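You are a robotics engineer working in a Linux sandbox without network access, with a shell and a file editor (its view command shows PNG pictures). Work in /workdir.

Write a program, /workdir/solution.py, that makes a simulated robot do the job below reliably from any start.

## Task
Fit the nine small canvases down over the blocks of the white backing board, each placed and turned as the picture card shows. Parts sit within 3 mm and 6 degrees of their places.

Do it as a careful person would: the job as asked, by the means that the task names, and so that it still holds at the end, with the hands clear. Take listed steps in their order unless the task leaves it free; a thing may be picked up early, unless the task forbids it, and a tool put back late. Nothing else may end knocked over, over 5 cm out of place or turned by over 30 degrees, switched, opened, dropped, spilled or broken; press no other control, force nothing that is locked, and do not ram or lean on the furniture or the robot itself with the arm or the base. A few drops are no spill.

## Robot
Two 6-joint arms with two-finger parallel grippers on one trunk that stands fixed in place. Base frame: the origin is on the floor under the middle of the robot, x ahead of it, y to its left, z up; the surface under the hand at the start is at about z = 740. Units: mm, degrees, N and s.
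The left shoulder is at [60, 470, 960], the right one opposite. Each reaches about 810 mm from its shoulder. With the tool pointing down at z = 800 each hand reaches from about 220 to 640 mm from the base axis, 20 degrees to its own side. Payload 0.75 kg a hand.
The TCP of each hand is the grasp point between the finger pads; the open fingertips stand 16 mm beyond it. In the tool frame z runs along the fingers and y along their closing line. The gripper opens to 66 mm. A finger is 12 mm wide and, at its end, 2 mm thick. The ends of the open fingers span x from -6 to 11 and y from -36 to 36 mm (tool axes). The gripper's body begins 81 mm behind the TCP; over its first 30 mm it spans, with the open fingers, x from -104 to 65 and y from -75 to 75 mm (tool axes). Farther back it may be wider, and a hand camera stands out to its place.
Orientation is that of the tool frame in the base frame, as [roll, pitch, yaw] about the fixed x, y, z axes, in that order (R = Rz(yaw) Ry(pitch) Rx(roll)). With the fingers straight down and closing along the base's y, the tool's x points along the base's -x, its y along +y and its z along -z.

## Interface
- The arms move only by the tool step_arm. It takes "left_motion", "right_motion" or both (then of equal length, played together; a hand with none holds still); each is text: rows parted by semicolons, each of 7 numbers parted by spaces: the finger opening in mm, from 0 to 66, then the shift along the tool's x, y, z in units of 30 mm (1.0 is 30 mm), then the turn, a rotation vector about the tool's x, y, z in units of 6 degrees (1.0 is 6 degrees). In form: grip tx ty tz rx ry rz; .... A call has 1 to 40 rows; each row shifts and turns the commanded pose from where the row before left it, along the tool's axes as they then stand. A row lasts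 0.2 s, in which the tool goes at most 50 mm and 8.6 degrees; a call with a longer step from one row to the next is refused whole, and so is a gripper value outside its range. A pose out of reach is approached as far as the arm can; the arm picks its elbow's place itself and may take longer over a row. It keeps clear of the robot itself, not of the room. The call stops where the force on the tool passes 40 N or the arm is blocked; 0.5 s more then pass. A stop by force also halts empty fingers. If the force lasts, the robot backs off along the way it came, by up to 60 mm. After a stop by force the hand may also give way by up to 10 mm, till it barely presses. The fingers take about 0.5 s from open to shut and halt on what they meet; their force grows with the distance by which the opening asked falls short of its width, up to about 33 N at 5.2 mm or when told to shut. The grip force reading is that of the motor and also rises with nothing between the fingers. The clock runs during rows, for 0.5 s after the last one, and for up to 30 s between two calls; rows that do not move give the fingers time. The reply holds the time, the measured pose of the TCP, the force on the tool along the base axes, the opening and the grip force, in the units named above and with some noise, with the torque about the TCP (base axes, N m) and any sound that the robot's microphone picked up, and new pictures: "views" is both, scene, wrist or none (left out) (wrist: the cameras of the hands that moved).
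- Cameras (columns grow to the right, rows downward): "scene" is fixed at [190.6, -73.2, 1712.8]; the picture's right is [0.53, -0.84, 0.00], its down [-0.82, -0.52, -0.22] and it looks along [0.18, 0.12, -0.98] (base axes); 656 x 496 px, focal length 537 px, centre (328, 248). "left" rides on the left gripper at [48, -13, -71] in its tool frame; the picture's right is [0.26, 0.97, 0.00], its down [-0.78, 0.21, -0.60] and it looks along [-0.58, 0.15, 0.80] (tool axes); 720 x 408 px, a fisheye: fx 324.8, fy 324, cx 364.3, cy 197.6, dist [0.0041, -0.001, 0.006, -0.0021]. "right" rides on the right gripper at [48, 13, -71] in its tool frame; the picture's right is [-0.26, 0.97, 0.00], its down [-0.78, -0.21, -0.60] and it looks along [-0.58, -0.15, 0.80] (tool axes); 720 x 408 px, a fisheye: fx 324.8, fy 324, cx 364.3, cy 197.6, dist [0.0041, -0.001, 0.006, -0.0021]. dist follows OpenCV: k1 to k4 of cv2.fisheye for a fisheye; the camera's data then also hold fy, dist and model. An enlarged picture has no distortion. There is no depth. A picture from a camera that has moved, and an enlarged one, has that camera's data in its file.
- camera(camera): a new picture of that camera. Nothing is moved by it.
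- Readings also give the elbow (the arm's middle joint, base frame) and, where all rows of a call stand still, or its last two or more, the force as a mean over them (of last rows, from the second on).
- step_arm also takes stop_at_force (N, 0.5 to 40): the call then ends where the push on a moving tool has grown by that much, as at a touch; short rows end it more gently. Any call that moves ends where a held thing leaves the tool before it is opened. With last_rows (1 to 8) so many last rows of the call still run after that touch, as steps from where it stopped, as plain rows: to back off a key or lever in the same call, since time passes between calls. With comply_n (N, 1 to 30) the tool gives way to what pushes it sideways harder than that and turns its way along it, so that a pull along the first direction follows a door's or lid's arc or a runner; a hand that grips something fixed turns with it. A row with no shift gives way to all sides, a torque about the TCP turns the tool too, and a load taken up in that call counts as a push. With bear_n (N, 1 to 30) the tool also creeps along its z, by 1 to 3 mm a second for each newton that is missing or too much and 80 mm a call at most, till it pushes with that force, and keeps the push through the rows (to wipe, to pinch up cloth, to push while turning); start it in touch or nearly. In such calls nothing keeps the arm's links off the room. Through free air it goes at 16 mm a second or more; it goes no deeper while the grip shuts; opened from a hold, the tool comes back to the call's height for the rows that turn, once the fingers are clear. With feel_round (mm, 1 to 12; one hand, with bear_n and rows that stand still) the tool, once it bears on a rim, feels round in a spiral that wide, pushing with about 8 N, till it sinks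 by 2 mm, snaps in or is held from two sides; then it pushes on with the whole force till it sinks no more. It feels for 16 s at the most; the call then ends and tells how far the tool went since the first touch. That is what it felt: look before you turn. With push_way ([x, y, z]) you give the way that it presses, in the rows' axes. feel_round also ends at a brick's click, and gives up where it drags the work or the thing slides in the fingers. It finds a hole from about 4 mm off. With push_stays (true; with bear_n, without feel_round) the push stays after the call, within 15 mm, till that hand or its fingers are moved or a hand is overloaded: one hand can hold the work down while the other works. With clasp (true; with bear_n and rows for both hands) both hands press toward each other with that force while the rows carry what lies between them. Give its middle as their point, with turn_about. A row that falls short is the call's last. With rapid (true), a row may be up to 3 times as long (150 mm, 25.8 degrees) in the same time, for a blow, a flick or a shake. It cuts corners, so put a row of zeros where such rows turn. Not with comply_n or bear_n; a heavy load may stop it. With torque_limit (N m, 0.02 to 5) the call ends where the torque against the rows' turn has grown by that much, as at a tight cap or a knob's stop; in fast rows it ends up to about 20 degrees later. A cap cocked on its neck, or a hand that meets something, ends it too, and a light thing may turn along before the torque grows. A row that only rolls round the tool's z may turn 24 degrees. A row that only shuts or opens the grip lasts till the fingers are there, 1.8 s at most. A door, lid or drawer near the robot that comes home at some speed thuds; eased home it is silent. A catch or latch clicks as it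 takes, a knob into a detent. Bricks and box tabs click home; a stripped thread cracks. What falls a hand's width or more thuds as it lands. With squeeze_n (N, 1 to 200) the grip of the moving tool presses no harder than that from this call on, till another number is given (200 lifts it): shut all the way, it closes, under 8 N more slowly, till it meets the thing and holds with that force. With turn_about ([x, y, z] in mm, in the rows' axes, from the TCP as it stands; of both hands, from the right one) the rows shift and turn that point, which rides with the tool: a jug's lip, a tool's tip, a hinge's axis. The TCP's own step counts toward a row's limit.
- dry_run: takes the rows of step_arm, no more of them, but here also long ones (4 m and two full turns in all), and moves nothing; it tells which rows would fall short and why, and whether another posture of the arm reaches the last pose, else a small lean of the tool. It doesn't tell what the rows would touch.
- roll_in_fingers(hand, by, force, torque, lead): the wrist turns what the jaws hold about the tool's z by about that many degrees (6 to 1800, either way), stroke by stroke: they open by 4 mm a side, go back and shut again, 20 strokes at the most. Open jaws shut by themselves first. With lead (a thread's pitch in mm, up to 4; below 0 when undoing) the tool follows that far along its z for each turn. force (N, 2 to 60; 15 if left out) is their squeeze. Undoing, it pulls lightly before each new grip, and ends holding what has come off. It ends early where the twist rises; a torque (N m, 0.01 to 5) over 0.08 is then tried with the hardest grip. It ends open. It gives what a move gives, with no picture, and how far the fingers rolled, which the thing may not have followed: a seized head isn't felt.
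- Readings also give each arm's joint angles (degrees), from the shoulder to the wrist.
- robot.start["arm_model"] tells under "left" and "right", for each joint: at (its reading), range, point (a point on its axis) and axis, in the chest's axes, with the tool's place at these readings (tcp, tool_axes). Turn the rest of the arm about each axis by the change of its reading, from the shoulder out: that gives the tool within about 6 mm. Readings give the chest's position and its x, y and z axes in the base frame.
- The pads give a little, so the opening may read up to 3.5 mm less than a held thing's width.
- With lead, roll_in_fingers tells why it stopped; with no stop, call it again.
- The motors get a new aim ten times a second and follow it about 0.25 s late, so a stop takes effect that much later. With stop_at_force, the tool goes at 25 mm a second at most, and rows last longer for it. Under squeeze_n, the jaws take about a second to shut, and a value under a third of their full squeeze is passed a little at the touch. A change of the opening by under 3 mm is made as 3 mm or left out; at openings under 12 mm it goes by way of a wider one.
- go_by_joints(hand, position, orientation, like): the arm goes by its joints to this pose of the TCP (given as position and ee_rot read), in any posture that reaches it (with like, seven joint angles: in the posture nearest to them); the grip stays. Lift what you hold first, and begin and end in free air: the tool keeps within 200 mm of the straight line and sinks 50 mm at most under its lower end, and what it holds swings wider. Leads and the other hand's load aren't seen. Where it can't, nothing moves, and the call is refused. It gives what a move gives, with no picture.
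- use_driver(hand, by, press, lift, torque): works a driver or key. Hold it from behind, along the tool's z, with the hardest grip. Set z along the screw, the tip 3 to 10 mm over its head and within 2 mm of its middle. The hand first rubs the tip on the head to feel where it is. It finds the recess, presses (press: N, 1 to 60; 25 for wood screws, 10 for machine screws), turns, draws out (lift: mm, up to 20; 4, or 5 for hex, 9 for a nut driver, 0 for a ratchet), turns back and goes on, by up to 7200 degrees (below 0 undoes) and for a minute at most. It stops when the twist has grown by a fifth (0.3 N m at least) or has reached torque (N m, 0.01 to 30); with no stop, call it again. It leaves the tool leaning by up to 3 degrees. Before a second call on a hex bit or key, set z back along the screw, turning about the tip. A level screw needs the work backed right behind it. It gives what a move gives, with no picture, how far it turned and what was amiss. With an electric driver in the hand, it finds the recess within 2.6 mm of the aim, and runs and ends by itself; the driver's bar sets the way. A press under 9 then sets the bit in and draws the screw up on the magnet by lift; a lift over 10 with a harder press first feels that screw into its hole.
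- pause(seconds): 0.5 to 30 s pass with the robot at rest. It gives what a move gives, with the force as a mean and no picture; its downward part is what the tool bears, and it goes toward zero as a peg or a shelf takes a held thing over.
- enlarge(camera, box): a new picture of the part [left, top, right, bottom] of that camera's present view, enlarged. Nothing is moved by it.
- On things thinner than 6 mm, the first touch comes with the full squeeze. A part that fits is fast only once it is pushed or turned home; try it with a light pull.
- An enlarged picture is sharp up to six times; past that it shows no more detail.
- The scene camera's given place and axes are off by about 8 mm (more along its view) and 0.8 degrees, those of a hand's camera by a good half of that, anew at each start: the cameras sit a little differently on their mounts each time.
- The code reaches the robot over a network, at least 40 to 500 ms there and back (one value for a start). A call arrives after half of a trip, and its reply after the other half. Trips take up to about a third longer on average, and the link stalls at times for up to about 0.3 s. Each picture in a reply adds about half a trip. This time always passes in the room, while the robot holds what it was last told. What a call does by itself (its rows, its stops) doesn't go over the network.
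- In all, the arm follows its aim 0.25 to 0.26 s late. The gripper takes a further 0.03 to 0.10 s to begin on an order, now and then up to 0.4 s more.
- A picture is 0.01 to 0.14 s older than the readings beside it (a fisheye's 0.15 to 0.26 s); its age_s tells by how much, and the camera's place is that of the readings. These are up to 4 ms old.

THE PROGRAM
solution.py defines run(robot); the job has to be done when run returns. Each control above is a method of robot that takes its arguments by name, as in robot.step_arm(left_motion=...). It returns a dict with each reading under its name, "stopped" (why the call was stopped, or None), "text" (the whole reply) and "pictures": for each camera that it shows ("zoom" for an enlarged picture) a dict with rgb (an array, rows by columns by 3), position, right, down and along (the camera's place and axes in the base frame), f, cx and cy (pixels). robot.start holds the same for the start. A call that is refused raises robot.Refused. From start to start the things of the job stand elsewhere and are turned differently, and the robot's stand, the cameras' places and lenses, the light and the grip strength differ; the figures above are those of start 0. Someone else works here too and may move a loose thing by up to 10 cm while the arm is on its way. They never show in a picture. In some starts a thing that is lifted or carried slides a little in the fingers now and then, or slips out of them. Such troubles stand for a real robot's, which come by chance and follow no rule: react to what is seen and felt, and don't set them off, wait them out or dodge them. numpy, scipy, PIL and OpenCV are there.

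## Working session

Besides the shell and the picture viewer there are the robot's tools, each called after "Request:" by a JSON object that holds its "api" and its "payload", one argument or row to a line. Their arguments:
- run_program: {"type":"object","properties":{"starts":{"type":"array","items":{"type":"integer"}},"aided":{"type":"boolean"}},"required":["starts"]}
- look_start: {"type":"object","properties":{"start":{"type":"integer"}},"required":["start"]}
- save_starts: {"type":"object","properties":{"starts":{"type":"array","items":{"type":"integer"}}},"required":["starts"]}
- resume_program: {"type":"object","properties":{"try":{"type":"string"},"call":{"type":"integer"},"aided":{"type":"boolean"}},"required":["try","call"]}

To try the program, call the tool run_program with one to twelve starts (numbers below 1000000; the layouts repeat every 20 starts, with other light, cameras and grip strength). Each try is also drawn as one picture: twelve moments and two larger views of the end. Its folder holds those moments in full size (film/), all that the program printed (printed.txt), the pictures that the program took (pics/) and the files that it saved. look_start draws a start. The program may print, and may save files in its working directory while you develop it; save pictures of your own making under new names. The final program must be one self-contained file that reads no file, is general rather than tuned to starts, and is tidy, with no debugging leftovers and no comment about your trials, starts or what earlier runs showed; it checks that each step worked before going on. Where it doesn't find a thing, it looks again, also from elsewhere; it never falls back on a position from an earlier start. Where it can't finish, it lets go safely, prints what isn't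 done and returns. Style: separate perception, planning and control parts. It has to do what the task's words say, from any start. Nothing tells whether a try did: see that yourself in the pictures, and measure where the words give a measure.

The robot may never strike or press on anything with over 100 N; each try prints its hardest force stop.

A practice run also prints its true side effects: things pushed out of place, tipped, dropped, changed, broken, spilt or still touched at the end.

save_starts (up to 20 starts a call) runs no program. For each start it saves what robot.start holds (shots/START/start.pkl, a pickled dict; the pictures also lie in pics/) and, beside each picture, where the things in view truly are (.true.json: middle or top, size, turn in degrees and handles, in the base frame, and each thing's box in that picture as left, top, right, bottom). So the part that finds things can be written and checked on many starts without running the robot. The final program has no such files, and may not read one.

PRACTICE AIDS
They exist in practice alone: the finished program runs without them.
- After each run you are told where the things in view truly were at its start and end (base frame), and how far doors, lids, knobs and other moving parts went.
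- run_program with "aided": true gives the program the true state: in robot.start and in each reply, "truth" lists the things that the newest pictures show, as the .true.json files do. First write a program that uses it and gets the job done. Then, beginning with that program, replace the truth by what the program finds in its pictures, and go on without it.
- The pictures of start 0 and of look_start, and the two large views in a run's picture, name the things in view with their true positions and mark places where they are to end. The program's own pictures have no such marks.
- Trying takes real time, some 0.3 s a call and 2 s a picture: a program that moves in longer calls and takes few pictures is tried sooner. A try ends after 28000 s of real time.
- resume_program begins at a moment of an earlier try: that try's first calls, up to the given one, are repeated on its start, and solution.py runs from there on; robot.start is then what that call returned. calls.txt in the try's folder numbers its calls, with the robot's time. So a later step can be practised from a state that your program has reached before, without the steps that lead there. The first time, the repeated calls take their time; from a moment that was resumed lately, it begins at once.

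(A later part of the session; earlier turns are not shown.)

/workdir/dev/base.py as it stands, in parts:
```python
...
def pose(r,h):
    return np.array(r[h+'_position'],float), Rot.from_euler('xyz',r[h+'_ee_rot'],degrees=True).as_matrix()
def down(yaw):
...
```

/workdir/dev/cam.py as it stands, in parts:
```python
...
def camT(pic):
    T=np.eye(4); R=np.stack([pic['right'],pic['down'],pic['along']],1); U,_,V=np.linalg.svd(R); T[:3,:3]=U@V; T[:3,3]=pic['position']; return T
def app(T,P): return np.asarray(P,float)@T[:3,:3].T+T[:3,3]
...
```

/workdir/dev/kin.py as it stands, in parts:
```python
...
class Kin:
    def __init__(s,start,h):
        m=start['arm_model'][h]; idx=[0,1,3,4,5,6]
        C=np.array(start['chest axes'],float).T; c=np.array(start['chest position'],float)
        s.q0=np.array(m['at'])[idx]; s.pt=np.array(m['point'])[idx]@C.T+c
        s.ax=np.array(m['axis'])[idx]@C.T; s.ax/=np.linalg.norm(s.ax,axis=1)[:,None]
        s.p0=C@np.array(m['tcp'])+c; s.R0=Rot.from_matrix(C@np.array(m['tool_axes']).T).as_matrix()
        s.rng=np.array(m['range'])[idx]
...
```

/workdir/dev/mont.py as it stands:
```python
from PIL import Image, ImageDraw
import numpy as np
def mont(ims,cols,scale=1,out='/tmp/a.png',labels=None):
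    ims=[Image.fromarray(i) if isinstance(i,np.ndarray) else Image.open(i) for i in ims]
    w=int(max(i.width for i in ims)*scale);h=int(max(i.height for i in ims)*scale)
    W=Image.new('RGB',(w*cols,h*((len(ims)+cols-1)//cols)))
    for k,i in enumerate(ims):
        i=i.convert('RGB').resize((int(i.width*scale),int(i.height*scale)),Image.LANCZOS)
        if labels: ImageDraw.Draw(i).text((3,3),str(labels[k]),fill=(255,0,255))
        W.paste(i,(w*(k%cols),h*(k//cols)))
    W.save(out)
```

```bash
cd /workdir; cat > src/a_head.py <<'EOF'
"""Fits nine small canvases over the blocks of a backing board, as a picture card shows.

Parts: geometry, perception, arm model, planning, control, and the job itself.
Poses are 4x4 matrices, lengths are in mm. The world frame lies in the middle of the
backing board's white face, with x toward its ring and z up. A canvas's frame lies in the
middle of its painted face, with x toward the top of the picture.
"""
import itertools
from dataclasses import dataclass

import cv2
import numpy as np
from numpy.linalg import inv, norm

# The things of the job.
TABLE_IN_BASE = 740.0
TABLE_Z, MAT_Z = -21.0, -9.0
MAT_HALF = np.array([160.0, 300.0])
BOARD_HALF, PITCH = 108.0, 68.0
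BLOCK_HALF, BLOCK_HEIGHT, BLOCK_BEVEL = 16.5, 11.0, 2.1
CANVAS_HALF, CANVAS_HEIGHT = 25.0, 18.0
CARD_SCALE = 1.14                   # of the printed picture, against the canvases
CELLS = list(itertools.product((1, 0, -1), repeat=2))
SQUARE = np.array([[1, 1], [-1, 1], [-1, -1], [1, -1]], float)

# The gripper.
FINGERTIP = np.array([2.5, 0.0, 16.0])
WIDE_OPEN, RELEASE, SQUEEZE = 66.0, 60.0, 41.0


class Trouble(Exception):
    """A step did not work; the job looks again and goes on."""


# ------------------------------------------------------------------------ geometry

def frame(position=(0, 0, 0), rotation=None):
    pose = np.eye(4)
    pose[:3, 3] = position
    if rotation is not None:
        pose[:3, :3] = rotation
    return pose


def twist(step):
    """The pose for a shift and a rotation vector (radians)."""
    return frame(step[:3], cv2.Rodrigues(np.array(step[3:], float))[0])


def untwist(pose):
    m = pose[:3, :3]
    half_sine = np.array([m[2, 1] - m[1, 2], m[0, 2] - m[2, 0], m[1, 0] - m[0, 1]]) / 2
    angle = np.arctan2(norm(half_sine), (np.trace(m) - 1) / 2)
    return np.r_[pose[:3, 3], half_sine * angle / max(norm(half_sine), 1e-12)]


def turn(axis, degrees):
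    return twist(np.r_[0, 0, 0, np.radians(degrees) * np.eye(3)["xyz".index(axis)]])


def shift(x=0.0, y=0.0, z=0.0):
    return frame((x, y, z))


def apply(pose, points):
    return np.asarray(points, float) @ pose[:3, :3].T + pose[:3, 3]


def unit(vectors):
    return vectors / np.maximum(norm(vectors, axis=-1, keepdims=True), 1e-12)


def squared_up(matrix):
    u, _, vt = np.linalg.svd(matrix)
    return u @ vt


def difference(a, b):
    """Distance (mm) and angle (degrees) between two poses."""
    step = untwist(inv(a) @ b)
    return norm(step[:3]), np.degrees(norm(step[3:]))


def slope(pose):
    """Angle of a pose's z axis from straight up, in degrees."""
    return np.degrees(np.arccos(np.clip(pose[2, 2], -1, 1)))


def plane_grid(xs, ys, z=0.0):
    x, y = np.meshgrid(xs, ys, indexing="ij")
    return np.stack([x, y, np.full_like(x, z)], -1)


def box_outline(low, high, count=4):
    """Points along the twelve edges of a box."""
    steps = np.array(list(itertools.product(range(count), repeat=3)))
    on_edge = np.isin(steps, (0, count - 1)).sum(1) >= 2
    return np.add(low, steps[on_edge] / (count - 1) * np.subtract(high, low))


def finger_outline(opening, side):
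    """Points along the edges of one tapering finger, in the tool frame."""
    heights = np.array([16, 11, 6, 0, -10, -22, -34, -45, -62, -81], float)
    knots = [-81, -62, -45, 16]
    profile = [np.interp(heights, knots, values) for values in
               ([-24, -30, -24, -4], [25, 29, 32, 9], [6, 6, 5, 0], [25, 27, 25, 2.5])]
    return np.array([[x, side * (opening / 2 + y), z] for z, x0, x1, y0, y1 in zip(heights, *profile)
                     for x in (x0, (x0 + x1) / 2, x1) for y in (y0, y1)])


def seat(cell):
    """The pose of a canvas that is fitted over the block of this cell."""
    return shift(cell[0] * PITCH, cell[1] * PITCH, CANVAS_HEIGHT)


CANVAS_OUTLINE = box_outline([-CANVAS_HALF, -CANVAS_HALF, -CANVAS_HEIGHT], [CANVAS_HALF, CANVAS_HALF, 0], 7)
FINGERS_DOWN = turn("y", 180)
EOF
cat > src/b_see.py <<'EOF'


# ---------------------------------------------------------------------- perception

def blur(image, sigma):
    return cv2.GaussianBlur(image, (0, 0), sigma)


def blur_inside(image, weight, sigma):
    """Blurs a colour image without letting in what the weight leaves out."""
    return blur(image * weight[..., None], sigma) / (blur(weight, sigma)[..., None] + 1e-4)


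def camera_pose(picture):
    axes = np.stack([picture["right"], picture["down"], picture["along"]], 1)
    return frame(picture["position"], squared_up(axes))


class View:
    """A picture, its lens, the camera's pose in the world, and the parts that the hand hides."""

    def __init__(self, picture, pose):
        self.rgb = np.asarray(picture["rgb"], np.float32)
        self.pose = pose
        self.focal = np.array([picture["f"], picture.get("fy", picture["f"])], float)
        self.centre = np.array([picture["cx"], picture["cy"]], float)
        self.fisheye = np.array(picture["dist"], float) if picture.get("model") == "fisheye" else None
        self.size = np.array(self.rgb.shape[1::-1])
        self.open = np.ones(self.rgb.shape[:2], np.float32)
        if self.fisheye is not None:
            self.open[norm(plane_grid(np.arange(self.size[1]), np.arange(self.size[0]))[..., 1::-1]
                           - self.centre, axis=-1) > 1.07 * self.focal[0]] = 0

    def pixels(self, local):
        """Where points of the camera's own frame appear."""
        if self.fisheye is None:
            scale = 1 / np.maximum(local[..., 2], 1e-3)
        else:
            radius = np.hypot(local[..., 0], local[..., 1]) + 1e-9
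            angle = np.arctan2(radius, local[..., 2])
            scale = angle * np.polyval(np.r_[self.fisheye[::-1], 1], angle ** 2) / radius
        return np.clip(local[..., :2] * scale[..., None] * self.focal + self.centre, -2e4, 2e4)

    def project(self, points):
        return self.pixels(apply(inv(self.pose), points))

    def straighten(self, pixels):
        """Pixels as points on the plane one unit before the camera."""
        flat = (np.asarray(pixels, float) - self.centre) / self.focal
        if self.fisheye is None:
            return flat
        return cv2.fisheye.undistortPoints(flat[None], np.eye(3), self.fisheye)[0]

    def sample(self, image, pixels):
        return cv2.remap(image, pixels.astype(np.float32), None, cv2.INTER_LINEAR)

    def patch(self, pose, grid):
        """The colours at a grid of points given in some frame, and which of them can be seen."""
        pixels = self.pixels(apply(inv(self.pose) @ pose, grid))
        return self.sample(self.rgb, pixels), self.sample(self.open, pixels) > 0.99

    def without(self, bodies, margin):
        """The open part of the picture, less the outlines of convex bodies."""
        covered = np.zeros(self.open.shape, np.uint8)
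        for points in bodies:
            local = apply(inv(self.pose), points)
            local = local[local[:, 2] > -0.3 * norm(local, axis=1)]
            if len(local) > 2:
                hull = cv2.convexHull(np.round(self.pixels(local)).astype(np.int32))
                cv2.fillConvexPoly(covered, hull, 1)
        return self.open * (1 - cv2.dilate(covered, np.ones((2 * margin + 1,) * 2, np.uint8)))

    def box_round(self, points):
        pixels = self.project(points)
        low, high = np.maximum(pixels.min(0), 0), np.minimum(pixels.max(0), self.size)
        return [int(v) for v in (*low, *high)] if min(high - low) > 20 else None


def is_white(rgb):
    return (rgb.min(-1) > 0.76 * rgb.max(-1)) & (rgb.min(-1) > 55)


def is_wood(rgb):
    return (rgb[..., 0] > 1.28 * rgb[..., 2]) & (rgb[..., 0] > 45)


def is_mat(rgb):
    return (rgb[..., 2] > 1.12 * rgb[..., 0]) & (rgb[..., 2] > 55)


def is_paint(rgb):
    return rgb.min(-1) < 235


def border_points(corners, spacing):
    """Points and directions along edges; seen from the camera, white lies to their right."""
    points, directions = [], []
    for start, end in corners:
        count = int(norm(end - start) / spacing)
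        for k in range(1, count):
            points.append(start + (end - start) * k / count)
            directions.append(unit(end - start))
    return np.reshape(points, (-1, 3)), np.reshape(directions, (-1, 3))


def ring_edges(corners):
    return list(zip(corners, np.roll(corners, -1, 0)))


def block_silhouette(cell, eye):
    """The edges of a bevelled block that stand against the board."""
    levels = ((BLOCK_HALF, 0), (BLOCK_HALF, BLOCK_HEIGHT - BLOCK_BEVEL), (BLOCK_HALF - BLOCK_BEVEL, BLOCK_HEIGHT))
    corners = np.array([[*(half * c + PITCH * np.array(cell)), z] for half, z in levels for c in SQUARE])
    faces = [[8, 9, 10, 11]] + [[k + i, k + (i + 1) % 4, k + 4 + (i + 1) % 4, k + 4 + i]
                                for k in (0, 4) for i in range(4)]
    edges = set()
    for face in faces:
        a, b, c = corners[face[:3]]
        if np.cross(b - a, c - b) @ (eye - a) > 0:
            edges.update(zip(face, face[1:] + face[:1]))
    return [(corners[i], corners[j]) for i, j in sorted(edges) if (j, i) not in edges]


def find_edges(view, usable, pose, points, directions, inside_test, reach):
    """Searches across each expected edge for the step up to white."""
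    to_camera = inv(pose)
    at = view.pixels(apply(to_camera, points))
    along = unit(view.pixels(apply(to_camera, points + 0.1 * directions)) - at)
    across = along[:, ::-1] * [-1, 1]
    steps = np.arange(-reach - 3, reach + 3.01, 0.5)
    lines = at[:, None] + across[:, None] * steps[:, None]
    colours = sum(view.sample(view.rgb, lines + k * along[:, None]) for k in (-1, 0, 1)) / 3
    colours = cv2.GaussianBlur(colours, (7, 1), 1.4)
    seen = view.sample(usable, lines) > 0.99
    level = colours.min(-1)
    rise = level[:, 7:-5] - level[:, 5:-7]
    plausible = (is_white(colours[:, 12:]) & inside_test(colours[:, :-12]) & seen[:, 12:] & seen[:, :-12]
                 & (level[:, 12:] > 1.12 * level[:, :-12]))
    best = (rise * plausible).argmax(1).clip(1, rise.shape[1] - 2)
    rows = np.arange(len(points))
    before, peak, after = (rise[rows, best + k] for k in (-1, 0, 1))
    found = plausible[rows, best] & (peak >= before) & (peak >= after) & (peak > 5)
    offset = steps[6:-6][best] + 0.25 * (before - after) / np.minimum(before - 2 * peak + after, -1e-6)
    return points[found], (at + across * offset[:, None])[found], across[found]


@dataclass
class EdgeFit:
    pose: np.ndarray            # of the camera, in the frame of the edges
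    information: np.ndarray     # about a twist of that pose
    matched: np.ndarray         # the points whose edge was found where the pose puts it


def fit_edges(view, usable, guess, spread, edge_sets, reaches):
    """Moves the camera from a guess (give or take the spread) till known edges meet the picture's."""
    pose, prior = guess, inv(spread)
    nudges = np.diag([1e-2] * 3 + [1e-4] * 3)
    for reach in reaches:
        found = [find_edges(view, usable, pose, *edges, reach) for edges in edge_sets(pose[:3, 3]) if len(edges[0])]
        points, pixels, across = (np.concatenate(part) for part in zip(*found))
        if len(points) < 25:
            return None

        def misses(camera):
            return ((view.pixels(apply(inv(camera), points)) - pixels) * across).sum(1)

        for _ in range(5):
            miss = misses(pose)
            jacobian = np.stack([(misses(pose @ twist(n)) - miss) / n.sum() for n in nudges], 1)
            weight = 1 / (1 + (miss / max(0.5, 1.5 * np.median(abs(miss)))) ** 2)
            information = jacobian.T @ (jacobian * weight[:, None])
            pull = jacobian.T @ (weight * miss) + prior @ untwist(inv(guess) @ pose)
            pose = pose @ twist(-np.linalg.solve(information + prior, pull))
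    return EdgeFit(pose, information, points[abs(misses(pose)) < 1.0])


def pose_spread(mm, degrees):
    return np.diag([mm ** 2] * 3 + [np.radians(degrees) ** 2] * 3)


def fit_board(view, canvases, spread, reaches):
    """The camera's pose from the edges of the bare blocks and of the board."""
    usable = view.without([apply(pose, CANVAS_OUTLINE) for pose in canvases], 3)
    rim = border_points(ring_edges(np.c_[SQUARE[::-1] * (BOARD_HALF - 0.25), np.zeros(4)]), 4.0)

    def edge_sets(eye):
        blocks = border_points([edge for cell in CELLS for edge in block_silhouette(cell, eye)], 2.5)
        return (*blocks, is_wood), (*rim, is_mat)

    return fit_edges(view, usable, view.pose, spread, edge_sets, reaches)


def find_board(view, centre, radius, turns):
    """Looks for nine blocks on white near a place; gives the board's pose in the view's world, or None."""
    step, half = 3.0, 120.0
    offsets = np.arange(-half, half + 1, step)
    place = abs(plane_grid(offsets, offsets)[..., :2])
    on_board = place.max(-1) < BOARD_HALF
    on_block = (abs(place - PITCH * np.round(place / PITCH).clip(0, 1)).max(-1) < BLOCK_HALF + 1) & on_board
    want_wood = np.float32(on_block / on_block.sum() - ~on_block / (~on_block).sum())
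    want_white = np.float32((on_board & ~on_block) / (on_board & ~on_block).sum()
                            - 0.3 * ~on_board / (~on_board).sum() - 0.7 * on_block / on_block.sum())
    span = np.arange(-radius - half, radius + half + 1, step)
    best_score, best = 0.5, None
    for angle in turns:
        pose = centre @ turn("z", angle)
        colours, seen = view.patch(pose, plane_grid(span, span, BLOCK_HEIGHT / 2))
        score = (cv2.matchTemplate(np.float32(is_wood(colours) & seen), want_wood, cv2.TM_CCORR)
                 + cv2.matchTemplate(np.float32(is_white(colours) & seen), want_white, cv2.TM_CCORR))
        i, j = np.unravel_index(score.argmax(), score.shape)
        if score[i, j] > best_score:
            best_score, best = score[i, j], pose @ shift(i * step - radius, j * step - radius)
    return best


def ring_turn(view):
    """By how many degrees the world must be turned for its x to point at the board's brass ring."""
    grid = plane_grid(np.arange(BOARD_HALF + 2, BOARD_HALF + 22), np.arange(-12.0, 13), -4.0)
    shares = {}
    for angle in (0, 90, 180, 270):
        colours, seen = view.patch(turn("z", angle), grid)
        brass = seen & is_wood(colours) & (colours[..., 1] > 1.25 * colours[..., 2])
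        hole = brass[8:13, 10:15].mean()
        shares[angle] = brass.mean() * (hole < 0.7) * (max(brass[:, 0].mean(), brass[:, -1].mean()) < 0.6)
    angle = max(shares, key=shares.get)
    return angle if shares[angle] > 0.12 else None


def painted_squares(view):
    """Middles and areas of the squarish patches of colour that stand on white."""
    level = blur(view.rgb, 0.8).min(-1)
    paint = np.uint8(level < 0.78 * cv2.dilate(blur(level, 1.5), np.ones((41, 41), np.uint8)))
    paint = cv2.morphologyEx(paint, cv2.MORPH_CLOSE, np.ones((3, 3), np.uint8))
    paint = cv2.morphologyEx(paint, cv2.MORPH_OPEN, np.ones((3, 3), np.uint8))
    paint = cv2.morphologyEx(paint, cv2.MORPH_CLOSE, np.ones((5, 5), np.uint8))
    contours, links = cv2.findContours(paint, cv2.RETR_CCOMP, cv2.CHAIN_APPROX_SIMPLE)
    squares = []
    for contour, link in zip(contours, links[0] if contours else []):
        hull = cv2.convexHull(contour)
        moments, sides = cv2.moments(hull), cv2.minAreaRect(hull)[1]
        area = moments["m00"]
        if link[3] < 0 and 250 < area < 15000 and area > 0.65 * np.prod(sides) and max(sides) < 2.2 * min(sides):
            squares.append((moments["m10"] / area, moments["m01"] / area, area))
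    return np.reshape(squares, (-1, 3))


def find_card(view):
    """The pose of the card's picture (x up the picture, z out of it), or None."""
    squares = painted_squares(view)
    if len(squares) < 8:
        return None
    flat = view.straighten(squares[:, :2])
    layout = np.array(CELLS, float)
    best_miss, best = 0.08, None
    for corner in range(len(squares)):
        alike = np.flatnonzero(abs(np.log(squares[:, 2] / squares[corner, 2])) < 0.9)
        near = alike[np.argsort(norm(flat[alike] - flat[corner], axis=1))[1:4]]
        for up, left in itertools.permutations(near, 2):
            axes = flat[[up, left]] - flat[corner]
            if np.linalg.det(axes) > -0.6 * np.prod(norm(axes, axis=1)):
                continue
            gaps = norm((flat[corner] + (layout + 1) @ axes)[:, None] - flat[alike], axis=2)
            hit = gaps.min(1) < 0.45 * norm(axes, axis=1).min()
            if hit.sum() < 8 or not hit[[0, 2, 6, 8]].all():
                continue
            points = np.c_[layout[hit] * PITCH * CARD_SCALE, np.zeros(hit.sum())]
            seen_at = flat[alike[gaps.argmin(1)[hit]]]
            _, rotation, position = cv2.solvePnP(points, seen_at, np.eye(3), None, flags=cv2.SOLVEPNP_SQPNP)
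            local = twist(np.r_[position.ravel(), rotation.ravel()])
            fitted = apply(local, points)
            miss = abs(fitted[:, :2] / fitted[:, 2:] - seen_at).max() / norm(axes, axis=1).min()
            pose = view.pose @ local
            if miss < best_miss and pose[2, 0] > 0.5 and abs(pose[2, 1]) < 0.25:
                best_miss, best = miss, pose
    return best


def fit_card(view, card):
    """Sharpens the card's pose on the edges of its nine squares; None unless all are in full view."""
    middles = np.array(CELLS) * PITCH * CARD_SCALE
    edges = border_points([edge for middle in middles for edge in
                           ring_edges(np.c_[middle + SQUARE * CANVAS_HALF * CARD_SCALE, np.zeros(4)])], 3.0)
    scale = view.focal[0] / norm(card[:3, 3] - view.pose[:3, 3])
    fit = fit_edges(view, view.open, inv(card) @ view.pose, pose_spread(100, 15),
                    lambda eye: [(*edges, is_paint)], [round(max(mm * scale, 2)) for mm in (7, 4, 2, 1)])
    if fit is None:
        return None
    per_square = (abs(fit.matched[:, None, :2] - middles).max(-1) < PITCH * CARD_SCALE / 2).sum(0)
    return view.pose @ inv(fit.pose) if per_square.min() > 0.55 * len(edges[0]) / 9 else None


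class Painting:
    """One canvas's face as the card shows it, and the means to find it in a picture."""

    STEP = 0.75
    OFFSETS = np.arange(-31, 32) * STEP
    GRID = plane_grid(OFFSETS, OFFSETS)
    COARSE = 2.0

    def __init__(self, view, card, cell):
        place = card @ shift(*(np.array(cell) * PITCH * CARD_SCALE))
        fine = np.arange(-99, 100) * self.STEP / 3
        sharp = view.patch(place, plane_grid(fine, fine) * CARD_SCALE)[0]
        paper = view.patch(place, plane_grid(np.array([-0.47, 0.47]) * PITCH, fine) * CARD_SCALE)[0]
        self.sharp = sharp * (230 / np.median(paper, axis=(0, 1)))
        self.face = blur(self.sharp, 1.3)[6:-6:3, 6:-6:3]
        self.coarse = cv2.resize(self.sharp[3:-3, 3:-3], (24, 24), interpolation=cv2.INTER_AREA)

    @staticmethod
    def pattern(colours, weight, sigma):
        """What is left of a face without its noise and its lighting."""
        level = np.sqrt(blur_inside(colours, weight, sigma) + 4)
        return level - blur_inside(level, weight, max(3 * sigma, 6.0))

    def compare(self, view, pose, sigma):
        """The face as seen at this pose and as it should be, the weights, and how well the two agree."""
        colours, seen = view.patch(pose, self.GRID)
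        eye = apply(inv(pose), view.pose[:3, 3])
        if seen.mean() < 0.45 or eye[2] < 0.15 * norm(eye):
            return None
        weight = np.float32(seen)
        pixel = norm(eye) ** 2 / eye[2] / view.focal[0] / self.STEP
        sigma = max(sigma, 0.6 * pixel)
        found = self.pattern(colours, weight, sigma) * weight[..., None]
        wanted = self.pattern(self.face, weight, np.hypot(sigma, 0.6 * pixel)) * weight[..., None]
        found *= norm(wanted) / (norm(found) + 1e-6)
        return found, wanted, weight, float((found * wanted).sum() / (wanted ** 2).sum())

    def fit(self, view, guess, spread, sigmas=(4, 2, 0.8)):
        """Moves the canvas from a guess till its face meets the picture; gives the pose and the agreement."""
        pose, prior = guess, inv(spread)
        points = self.GRID.reshape(-1, 3)
        for sigma in sigmas:
            for _ in range(8):
                compared = self.compare(view, pose, sigma)
                if compared is None:
                    return guess, 0.0
                found, wanted, weight, _ = compared
                slopes = np.stack(np.gradient((found + wanted) / 2, self.STEP, axis=(0, 1)), -1).reshape(-1, 3, 2)
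                sight = points - apply(inv(pose), view.pose[:3, 3])
                by_shift = np.dstack([slopes, -(slopes @ (sight[:, :2] / sight[:, 2:])[..., None])])
                jacobian = np.dstack([by_shift, np.cross(points[:, None], by_shift)]).reshape(-1, 6)
                miss = (found - wanted).reshape(-1, 3)
                size = (miss ** 2).mean(1)
                inner = cv2.erode(weight, np.ones((3, 3), np.uint8)).ravel()
                noise = max((size * inner).sum() / (inner.sum() + 1), 1e-3)
                trust = np.repeat(inner / (1 + size / (3 * noise)), 3) / (40 * max(sigma, 1.5) ** 2 * noise)
                pull = jacobian.T @ (trust * miss.ravel()) + prior @ untwist(inv(guess) @ pose)
                step = -np.linalg.solve(jacobian.T @ (jacobian * trust[:, None]) + prior, pull)
                pose = pose @ twist(step)
                if norm(step * [1, 1, 0.5, 15, 15, 25]) < 0.04 * sigma:
                    break
        compared = self.compare(view, pose, sigmas[-1])
        return pose, compared[3] if compared else 0.0

    def guesses(self, view, place, radius, leans):
        """Likely poses near a place, over all turns and the given leans, the best first."""
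        count = round(radius / self.COARSE)
        offsets = (np.arange(2 * (24 + 2 * count)) - (23.5 + 2 * count)) * self.COARSE / 2
        grid, wanted = plane_grid(offsets, offsets), blur(self.coarse, 0.8)
        scored = []
        for lean, angle in itertools.product(leans, range(0, 360, 12)):
            pose = shift(*place) @ lean @ turn("z", angle)
            colours = cv2.resize(view.patch(pose, grid)[0], None, fx=0.5, fy=0.5, interpolation=cv2.INTER_AREA)
            score = cv2.matchTemplate(blur(colours, 0.6), wanted, cv2.TM_CCOEFF_NORMED)
            i, j = np.unravel_index(score.argmax(), score.shape)
            scored.append((score[i, j], pose @ shift((i - count) * self.COARSE, (j - count) * self.COARSE)))
        chosen = []
        for _, pose in sorted(scored, key=lambda item: -item[0]):
            if len(chosen) < 4 and all(difference(pose, other)[1] > 20 for other in chosen):
                chosen.append(pose)
        return chosen

    def search(self, view, place, radius):
        """The pose of the canvas near a place, however it is turned or leans, and the agreement."""
        leaning = [turn("z", a) @ turn("y", 22) for a in range(0, 360, 60)]
        best = None, 0.0
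        for leans in ([np.eye(4)], leaning):
            for guess in self.guesses(view, place, radius, leans):
                best = max(best, self.fit(view, guess, pose_spread(6, 12)), key=lambda item: item[1])
                if best[1] > SURE_MATCH:
                    return best
        return best

    def likely_places(self, hues, step):
        """Rows and columns of a map of hues where this canvas's colours lie, the best first."""
        size = round(2 * CANVAS_HALF / step) | 1
        own = cv2.resize(hue_map(self.sharp), (size, size), interpolation=cv2.INTER_AREA)
        disc = np.float32(norm(plane_grid(*[np.arange(size) - size // 2] * 2), axis=-1) <= size // 2)[..., None]
        energy = cv2.matchTemplate((hues ** 2).sum(-1), disc, cv2.TM_CCORR)
        cost = np.inf
        for angle in range(0, 360, 30):
            turned = disc * cv2.warpAffine(own, cv2.getRotationMatrix2D((size // 2,) * 2, angle, 1), (size, size))
            agreement = cv2.matchTemplate(hues, turned, cv2.TM_CCORR)
            cost = np.minimum(cost, 1 - 2 * agreement / (energy + (turned ** 2).sum()))
        peaks = np.argwhere((cost == cv2.erode(cost, np.ones((size, size), np.uint8))) & (cost < 0.45))
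        return peaks[np.argsort(cost[tuple(peaks.T)])[:3]] + size // 2


SURE_MATCH, FAIR_MATCH = 0.8, 0.68


def hue_map(rgb):
    """The colours without their brightness; grey and black give zero."""
    mean = rgb.mean(-1, keepdims=True)
    return np.float32((rgb - mean) / (mean + 25))


def find_canvases(view, paintings):
    """The poses of those canvases that the picture shows anywhere round the board."""
    step = 4.0
    xs, ys = np.arange(-260, 261, step), np.arange(-460, 461, step)
    top = MAT_Z + CANVAS_HEIGHT
    colours, seen = view.patch(np.eye(4), plane_grid(xs, ys, top))
    white = seen & is_white(colours) & (colours.max(-1) < 250)
    if white.sum() > 200:
        cast = np.median(colours[white], axis=0)
        colours = colours * (cast.mean() / cast)
    hues = hue_map(colours) * seen[..., None]
    found = {}
    for cell, painting in paintings.items():
        best = FAIR_MATCH
        for i, j in painting.likely_places(hues, step):
            pose, match = painting.search(view, (xs[i], ys[j], top), 18)
            if match > best and could_rest(pose):
                best, found[cell] = match, pose
            if best > SURE_MATCH:
                break
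    return found


def could_rest(pose):
    return slope(pose) < 45 and TABLE_Z < pose[2, 3] < 4 * CANVAS_HEIGHT
EOF
cat src/a_head.py src/b_see.py > dev/sol.py
cat > dev/t5.py <<'EOF'
from sol import *
import pickle,time,json
from mont import mont
np.set_printoptions(precision=2,suppress=True,linewidth=200)
for s in range(20):
    S=pickle.load(open(f'shots/{s}/start.pkl','rb'));pic=S['pictures']['scene']
    v=View(pic,camera_pose(pic));t=time.time()
    B=find_board(v,shift(450,0,TABLE_IN_BASE-TABLE_Z),330,range(-42,43,6))
    if B is None: print(s,'none');continue
    v.pose=inv(B)@v.pose
    f=fit_board(v,[],pose_spread(30,2),(6,4,2,2))
    if f is None: print(s,'nofit',B[:3,3]);continue
    v.pose=f.pose;B2=camera_pose(pic)@inv(f.pose)
    c=find_card(v)
    c2=fit_card(v,c) if c is not None else None
    print(s,B[:3,3],B2[:3,3],len(f.matched),round(slope(B2),1),ring_turn(v),round(time.time()-t,1),None if c is None else c[:3,3],None if c2 is None else (c2[:3,3],c2[:3,2]))
EOF
python3 dev/t5.py
```

```text
0 [399.  63. 761.] [401.23  61.69 758.05] 434 0.3 0 0.3 None None
1 [402.  51. 761.] [400.47  51.81 763.3 ] 579 0.7 0 0.3 [289.53  -9.32 106.89] (array([291.41,  -8.86, 102.76]), array([-0.87,  0.  ,  0.49]))
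2 [441. -72. 761.] [439.19 -67.6  772.05] 426 1.0 0 0.3 [280.65 -29.62 104.67] (array([283.39, -32.27,  98.5 ]), array([-0.87, -0.02,  0.5 ]))
3 [459. -48. 761.] [456.22 -47.89 767.9 ] 622 0.3 0 0.3 [291.95 -16.06 106.19] (array([293.51, -16.83, 102.26]), array([-0.87,  0.04,  0.49]))
4 [504.   6. 761.] [502.69   6.84 763.51] 584 0.4 0 0.3 [268.67 -59.65 104.57] (array([270.83, -59.71,  99.61]), array([-0.87,  0.  ,  0.49]))
5 [441. -54. 761.] [438.92 -49.88 769.59] 353 0.6 0 0.3 [270.67 -46.8  105.53] (array([273.03, -49.57,  99.87]), array([-0.86,  0.1 ,  0.5 ]))
6 [513.  36. 761.] [500.38  10.76 787.11] 574 1.2 0 0.3 [262.53 -76.76 104.55] (array([264.5 , -74.06, 102.45]), array([-0.86, -0.05,  0.5 ]))
7 [420.  -6. 761.] [418.08   4.41 769.66] 578 0.6 None 0.3 None None
8 [402. 117. 761.] [404.02 116.4  758.52] 487 0.2 0 0.3 None None
9 [465. -45. 761.] [460.65 -44.69 774.  ] 543 0.6 0 0.3 None None
10 [438.  15. 761.] [436.34  12.26 765.17] 252 0.7 0 0.3 [286.31  19.53 102.16] (array([289.04,  21.16,  97.1 ]), array([-0.87,  0.01,  0.5 ]))
11 [504.   6. 761.] [506.95   6.47 748.86] 592 0.4 0 0.3 [ 271.9  -155.28  105.43] (array([ 273.79, -155.41,  100.45]), array([-0.87, -0.04,  0.49]))
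12 [498.   6. 761.] [493.93   9.62 772.63] 383 0.2 0 0.3 [269.25 -17.23 104.94] (array([271.74, -18.52,  99.87]), array([-0.87, -0.02,  0.5 ]))
13 [ 501. -102.  761.] [ 500.38 -102.85  768.18] 626 0.4 0 0.3 None None
14 [450.  72. 761.] [451.71  70.69 757.65] 621 0.5 0 0.3 [ 290.88 -131.19  103.88] (array([ 295.69, -133.78,   95.91]), array([-0.87,  0.04,  0.5 ]))
15 [447. -60. 761.] [446.79 -59.54 761.35] 296 0.5 0 0.3 [ 292.76 -139.07  107.92] (array([ 297.04, -139.34,   99.15]), array([-0.87, -0.04,  0.5 ]))
16 [432.  51. 761.] [436.34  51.38 745.33] 532 1.1 0 0.3 [289.24 -36.23 104.41] (array([290.85, -36.12, 102.52]), array([-0.87, -0.04,  0.49]))
17 [489. -18. 761.] [490.31 -18.65 760.55] 577 1.6 0 0.3 [254.76 -21.06 106.66] (array([258.45, -20.95,  99.01]), array([-0.87,  0.02,  0.49]))
18 [402. -60. 761.] [400.02 -59.78 768.11] 220 0.4 0 0.3 [294.17 -52.2  108.67] (array([296.88, -50.29, 102.91]), array([-0.87, -0.03,  0.49]))
19 [516.   6. 761.] [512.11   4.2  777.27] 332 0.4 0 0.3 [269.56  26.51 106.46] (array([271.35,  27.93, 102.43]), array([-0.87, -0.06,  0.49]))
```

```bash
cd /workdir; cat > src/c_model.py <<'EOF'


# ----------------------------------------------------------------------- arm model

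def rotations(axis, angles):
    """Rotation matrices about y or z, for an array of angles in degrees."""
    cos, sin = np.cos(np.radians(angles)), np.sin(np.radians(angles))
    i, j = (2, 0) if axis == "y" else (0, 1)
    matrices = np.zeros(np.shape(angles) + (3, 3)) + np.eye(3)
    matrices[..., i, i], matrices[..., i, j], matrices[..., j, i], matrices[..., j, j] = cos, -sin, sin, cos
    return matrices


class Kinematics:
    """An arm's angles: azimuth, upper arm from the vertical, elbow, forearm roll, wrist bend, spin."""

    LEAST_BEND = 16.0

    def __init__(self, start, hand):
        model, moving = start["arm_model"][hand], [0, 1, 3, 4, 5, 6]
        chest = frame(start["chest position"], squared_up(np.transpose(start["chest axes"])))
        self.shoulder, elbow, wrist = apply(chest, np.array(model["point"])[[1, 3, 5]])
        tool = chest @ frame(model["tcp"], squared_up(np.transpose(model["tool_axes"])))
        self.upper_arm, self.forearm = norm(elbow - self.shoulder), norm(wrist - elbow)
        self.hand = norm(tool[:3, 3] - wrist)
        angles = self.angles(tool)
        own_axes = [untwist(self.pose(angles + nudge) @ inv(tool))[3:] for nudge in np.eye(6) * 5]
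        signs = np.sign((own_axes * (np.array(model["axis"])[moving] @ chest[:3, :3].T)).sum(1))
        room = np.array(model["range"])[moving] - np.array(model["at"])[moving, None]
        self.low, self.high = np.sort(angles[:, None] + signs[:, None] * room, axis=1).T
        self.low[2] = max(self.low[2], self.LEAST_BEND)
        self.low[4] = self.LEAST_BEND

    def pose(self, angles):
        upper = rotations("z", angles[0]) @ rotations("y", angles[1])
        fore = upper @ rotations("y", angles[2])
        tool = fore @ rotations("z", angles[3]) @ rotations("y", angles[4]) @ rotations("z", angles[5])
        return frame(self.shoulder + self.upper_arm * upper[:, 2] + self.forearm * fore[:, 2]
                     + self.hand * tool[:, 2], tool)

    def angles(self, poses):
        """For one tool pose or an array of them; out of reach, the elbow is straight."""
        x, y, z = np.moveaxis(poses[..., :3, 3] - self.hand * poses[..., :3, 2] - self.shoulder, -1, 0)
        a, b = self.upper_arm, self.forearm
        bend = np.arccos(np.clip((x * x + y * y + z * z - a * a - b * b) / (2 * a * b), -1, 1))
        lift = np.arctan2(np.hypot(x, y), z) - np.arctan2(b * np.sin(bend), a + b * np.cos(bend))
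        azimuth, lift, bend = np.degrees([np.arctan2(y, x), lift, bend])
        m = np.swapaxes(rotations("z", azimuth) @ rotations("y", lift + bend), -1, -2) @ poses[..., :3, :3]
        wrist = np.degrees([np.arctan2(m[..., 1, 2], m[..., 0, 2]), np.arccos(np.clip(m[..., 2, 2], -1, 1)),
                            np.arctan2(m[..., 2, 1], -m[..., 2, 0])])
        return np.stack([azimuth, lift, bend, *wrist], -1)

    def room(self, angles):
        """Degrees left to the nearer end of each joint."""
        return np.minimum(angles - self.low, self.high - angles)

    def levers(self, angles):
        """The reach of the hand's weight about the shoulder and the elbow, as shares of the longest."""
        upper, fore = np.sin(np.radians([angles[..., 1], angles[..., 1] + angles[..., 2]]))
        return (upper + fore) / 2, fore


class Calibration:
    """Where a hand and its camera truly are for the angles that the motors read.

    A Kalman filter over the base's pose in the world, the joints' offsets, their sag and
    the camera's mount, fed by the camera poses that sightings of the board give.
    """

    BASE, OFFSETS, SAG, MOUNT = slice(0, 6), slice(6, 12), slice(12, 14), slice(14, 20)
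    SPREAD = np.r_[20, 20, 6, np.radians([0.1, 0.1, 1.5]), 1.2, 0.7, 0.7, 3.5, 2.5, 2.5, 0.4, 0.4,
                   4.5, 4.5, 4.5, np.radians([0.4, 0.4, 0.4])]
    DRIFT = np.r_[0.3, 0.3, 0.15, np.radians([0, 0, 0.03]), np.zeros(14)]
    JITTER = pose_spread(0.2, 0.07)
    SETTLED_AFTER = 10

    def __init__(self, kinematics, mount, base):
        self.kinematics, self.nominal_mount, self.nominal_base = kinematics, mount, base
        self.state, self.covariance = np.zeros(20), np.diag(self.SPREAD ** 2)
        self.sightings = []

    def base(self, state):
        return twist(state[self.BASE]) @ self.nominal_base

    def errors(self, angles, state):
        errors = np.zeros_like(angles) + state[self.OFFSETS]
        errors[..., 1:3] += state[self.SAG] * np.stack(self.kinematics.levers(angles), -1)
        return errors

    def tool(self, angles, state=None):
        state = self.state if state is None else state
        return self.base(state) @ self.kinematics.pose(angles + self.errors(angles, state))

    def mount(self, state=None):
        return self.nominal_mount @ twist((self.state if state is None else state)[self.MOUNT])

    def camera(self, angles, state=None):
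        return self.tool(angles, state) @ self.mount(state)

    def angles(self, tools):
        """What the motors must read for the tool to be at these poses of the world."""
        true = self.kinematics.angles(inv(self.base(self.state)) @ tools)
        return true - self.errors(true - self.state[self.OFFSETS], self.state)

    def jacobian(self, angles, state):
        back = inv(self.camera(angles, state))
        return np.stack([untwist(back @ self.camera(angles, state + nudge)) / nudge.sum()
                         for nudge in np.diag(self.SPREAD * 1e-3)], 1)

    def camera_spread(self, angles):
        jacobian = self.jacobian(angles, self.state)
        return jacobian @ (self.covariance + np.diag(self.DRIFT ** 2)) @ jacobian.T + self.JITTER

    def learn(self, angles, fit):
        """Takes in a sighting. While there are few, all are taken in anew round the best state so far."""
        self.sightings.append((angles, fit))
        if len(self.sightings) > self.SETTLED_AFTER:
            self.update(angles, fit, self.state, self.DRIFT)
            return
        for _ in range(2):
            about, self.state, self.covariance = self.state, np.zeros(20), np.diag(self.SPREAD ** 2)
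            for sighting in self.sightings:
                self.update(*sighting, about, 0 * self.DRIFT)

    def update(self, angles, fit, about, drift):
        covariance = self.covariance + np.diag(drift ** 2)
        jacobian = self.jacobian(angles, about)
        surprise = untwist(inv(self.camera(angles, about)) @ fit.pose) - jacobian @ (self.state - about)
        noise = self.JITTER + inv(fit.information / 4 + inv(pose_spread(300, 90)))
        gain = covariance @ jacobian.T @ inv(jacobian @ covariance @ jacobian.T + noise)
        self.state = self.state + gain @ surprise
        covariance = covariance - gain @ jacobian @ covariance
        self.covariance = (covariance + covariance.T) / 2


def read_pose(reply, hand):
    roll, pitch, yaw = reply[hand + "_ee_rot"]
    return shift(*reply[hand + "_position"]) @ turn("z", yaw) @ turn("y", pitch) @ turn("x", roll)
EOF
cat src/a_head.py src/b_see.py src/c_model.py > dev/sol.py
cat > dev/t6.py <<'EOF'
from sol import *
import pickle,time,json
from mont import mont
np.set_printoptions(precision=2,suppress=True,linewidth=200)
ims=[]
for run in ('0','7','10'):
    L=pickle.load(open(f'runs/005_start{run}/log.pkl','rb'));S=L[0]
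    pic=L[3]['pictures']['scene'];v=View(pic,camera_pose(pic))
    B=find_board(v,shift(450,0,TABLE_IN_BASE-TABLE_Z),330,range(-42,43,6));base=inv(B)
    for h in ('left','right'):
        K=Kinematics(S,h);C=Calibration(K,inv(read_pose(S,h))@camera_pose(S['pictures'][h]),base)
        if run=='0': print(K.low,K.high,K.shoulder,K.hand)
        errs=[];t=time.time();n=0
        for i,r in enumerate(L):
            if r.get('hand')==h and r['tag']=='v':
                q=K.angles(read_pose(r,h));v=View(r['pictures'][h],C.camera(q));pred=v.pose
                if n<2:
                    b=find_board(v,np.eye(4),33,range(-9,10,3));v.pose=inv(b)@v.pose
                f=fit_board(v,[],pose_spread(10,5) if n<2 else C.camera_spread(q)*4+pose_spread(1,.3),(20,12,8,4,2) if n<5 else (8,4,2))
                n+=1
                E=inv(pred)@f.pose;errs.append((len(f.matched),round(float(norm(apply(E,[0,-20,100])-[0,-20,100])),1)))
                C.learn(q,f)
                if n in(6,): print('   after6',C.state[6:12],C.state[14:17],np.sqrt(np.diag(C.covariance))[14:17])
                last=v,q
        print(run,h,round(time.time()-t,1),errs);print('   final',C.state[:3],C.state[6:12],C.state[14:17])
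        v,q=last;v.pose=C.camera(q);im=v.rgb.astype(np.uint8).copy()
        for s in(1,-1):
            for u in v.project(apply(C.tool(q),finger_outline(66,s))): cv2.circle(im,tuple(int(x*16) for x in u),24,(255,0,0),-1,cv2.LINE_AA,4)
        ims.append(im)
mont(ims[:4],2)
EOF
python3 dev/t6.py
```

```text
[-175.01  -92.78   16.   -174.98   16.   -175.06] [174.99  81.22 166.79 175.02 125.96 174.94] [ 60.  469.9 960. ] 199.7072357226949
   after6 [-0.24  0.21 -0.37  2.74  2.02 -1.62] [-0.89  0.49 -1.28] [0.45 0.74 0.82]
0 left 1.4 [(433, 11.9), (392, 0.4), (278, 0.7), (382, 1.3), (465, 0.5), (385, 0.7), (462, 0.2), (402, 0.2), (403, 0.1), (296, 0.3), (482, 0.5), (352, 0.1), (199, 0.3), (238, 0.4), (428, 0.2), (253, 0.5), (396, 0.4), (427, 0.4), (407, 0.6), (437, 0.9), (253, 1.0)]
   final [-0.28  4.01 -1.5 ] [-0.25  0.19 -0.3   2.67  1.99 -1.65] [-0.91  0.42 -1.27]
[-175.    -92.79   16.   -175.03   16.   -174.95] [175.    81.21 166.8  174.97 125.96 175.05] [  60.  -470.1  960. ] 199.7185269322804
   after6 [ 0.01 -0.17  0.1   0.87 -1.39 -1.02] [-3.2  -0.96 -6.17] [0.49 0.88 0.97]
0 right 1.4 [(490, 15.5), (446, 0.8), (311, 1.1), (390, 4.4), (445, 0.2), (417, 1.9), (429, 0.4), (371, 0.1), (465, 0.3), (277, 0.3), (443, 0.3), (419, 0.5), (251, 0.4), (288, 0.4), (465, 0.2), (296, 0.3), (407, 0.5), (429, 0.2), (451, 0.9), (484, 0.9), (296, 1.2)]
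   final [-2.66  7.84 -1.84] [ 0.02 -0.23  0.04  0.88 -1.28 -0.99] [-3.1  -1.23 -6.38]
   after6 [ 0.42 -0.06 -0.3  -1.72 -2.08  3.61] [ 4.04 -4.55  3.29] [0.46 0.82 0.93]
7 left 1.4 [(515, 16.1), (439, 0.3), (310, 1.6), (400, 3.2), (462, 0.2), (405, 1.6), (438, 0.3), (385, 0.3), (439, 0.5), (278, 0.6), (456, 0.6), (407, 0.2), (265, 0.2), (275, 0.5), (468, 0.1), (298, 0.4), (429, 0.9), (444, 1.0), (480, 0.4), (480, 0.7), (320, 0.4)]
   final [13.85 -1.61 -0.93] [ 0.48 -0.23 -0.12 -1.72 -2.06  3.77] [ 4.07 -4.74  3.24]
   after6 [ 0.52  0.13 -0.29 -6.    0.35 -1.38] [-1.47 -4.44 -7.18] [0.51 0.76 0.83]
7 right 1.4 [(487, 17.7), (439, 0.8), (302, 0.4), (380, 6.2), (464, 0.7), (397, 1.5), (463, 0.4), (399, 0.5), (424, 1.3), (313, 0.5), (456, 0.7), (412, 0.4), (288, 0.2), (333, 0.2), (460, 0.3), (296, 0.4), (432, 0.4), (414, 0.6), (473, 1.1), (503, 0.4), (288, 1.9)]
   final [10.2   8.11 -3.15] [ 0.54  0.44 -0.55 -5.79  0.6  -1.3 ] [-1.16 -4.51 -7.08]
   after6 [ 0.09  0.06  0.15 -0.56  0.59 -1.49] [-0.35 -4.04 -3.76] [0.48 0.78 0.85]
10 left 1.4 [(461, 20.8), (416, 0.5), (305, 0.3), (394, 3.8), (458, 0.3), (390, 0.6), (457, 0.4), (422, 0.2), (444, 0.3), (296, 0.8), (476, 0.4), (367, 0.2), (209, 0.3), (260, 0.4), (446, 0.3), (287, 0.2), (401, 0.4), (411, 0.4), (396, 0.3), (439, 0.4), (317, 1.0)]
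   final [-8.63 12.57 -0.22] [ 0.11 -0.05  0.14 -0.57  0.73 -1.47] [-0.41 -3.79 -4.08]
   after6 [ 0.51  0.23 -0.13 -1.93  1.37 -1.66] [0.04 2.22 3.79] [0.43 0.75 0.79]
10 right 1.4 [(433, 8.2), (407, 0.5), (269, 0.8), (374, 3.6), (465, 0.3), (397, 0.8), (424, 0.2), (355, 0.3), (434, 0.4), (258, 0.2), (475, 0.2), (360, 0.3), (179, 0.4), (227, 0.2), (448, 0.2), (244, 0.4), (417, 0.8), (456, 0.6), (483, 0.7), (504, 0.7), (235, 0.9)]
   final [-8.28 13.35 -0.41] [ 0.54  0.24 -0.15 -1.95  1.39 -1.56] [0.2  2.25 3.73]
```

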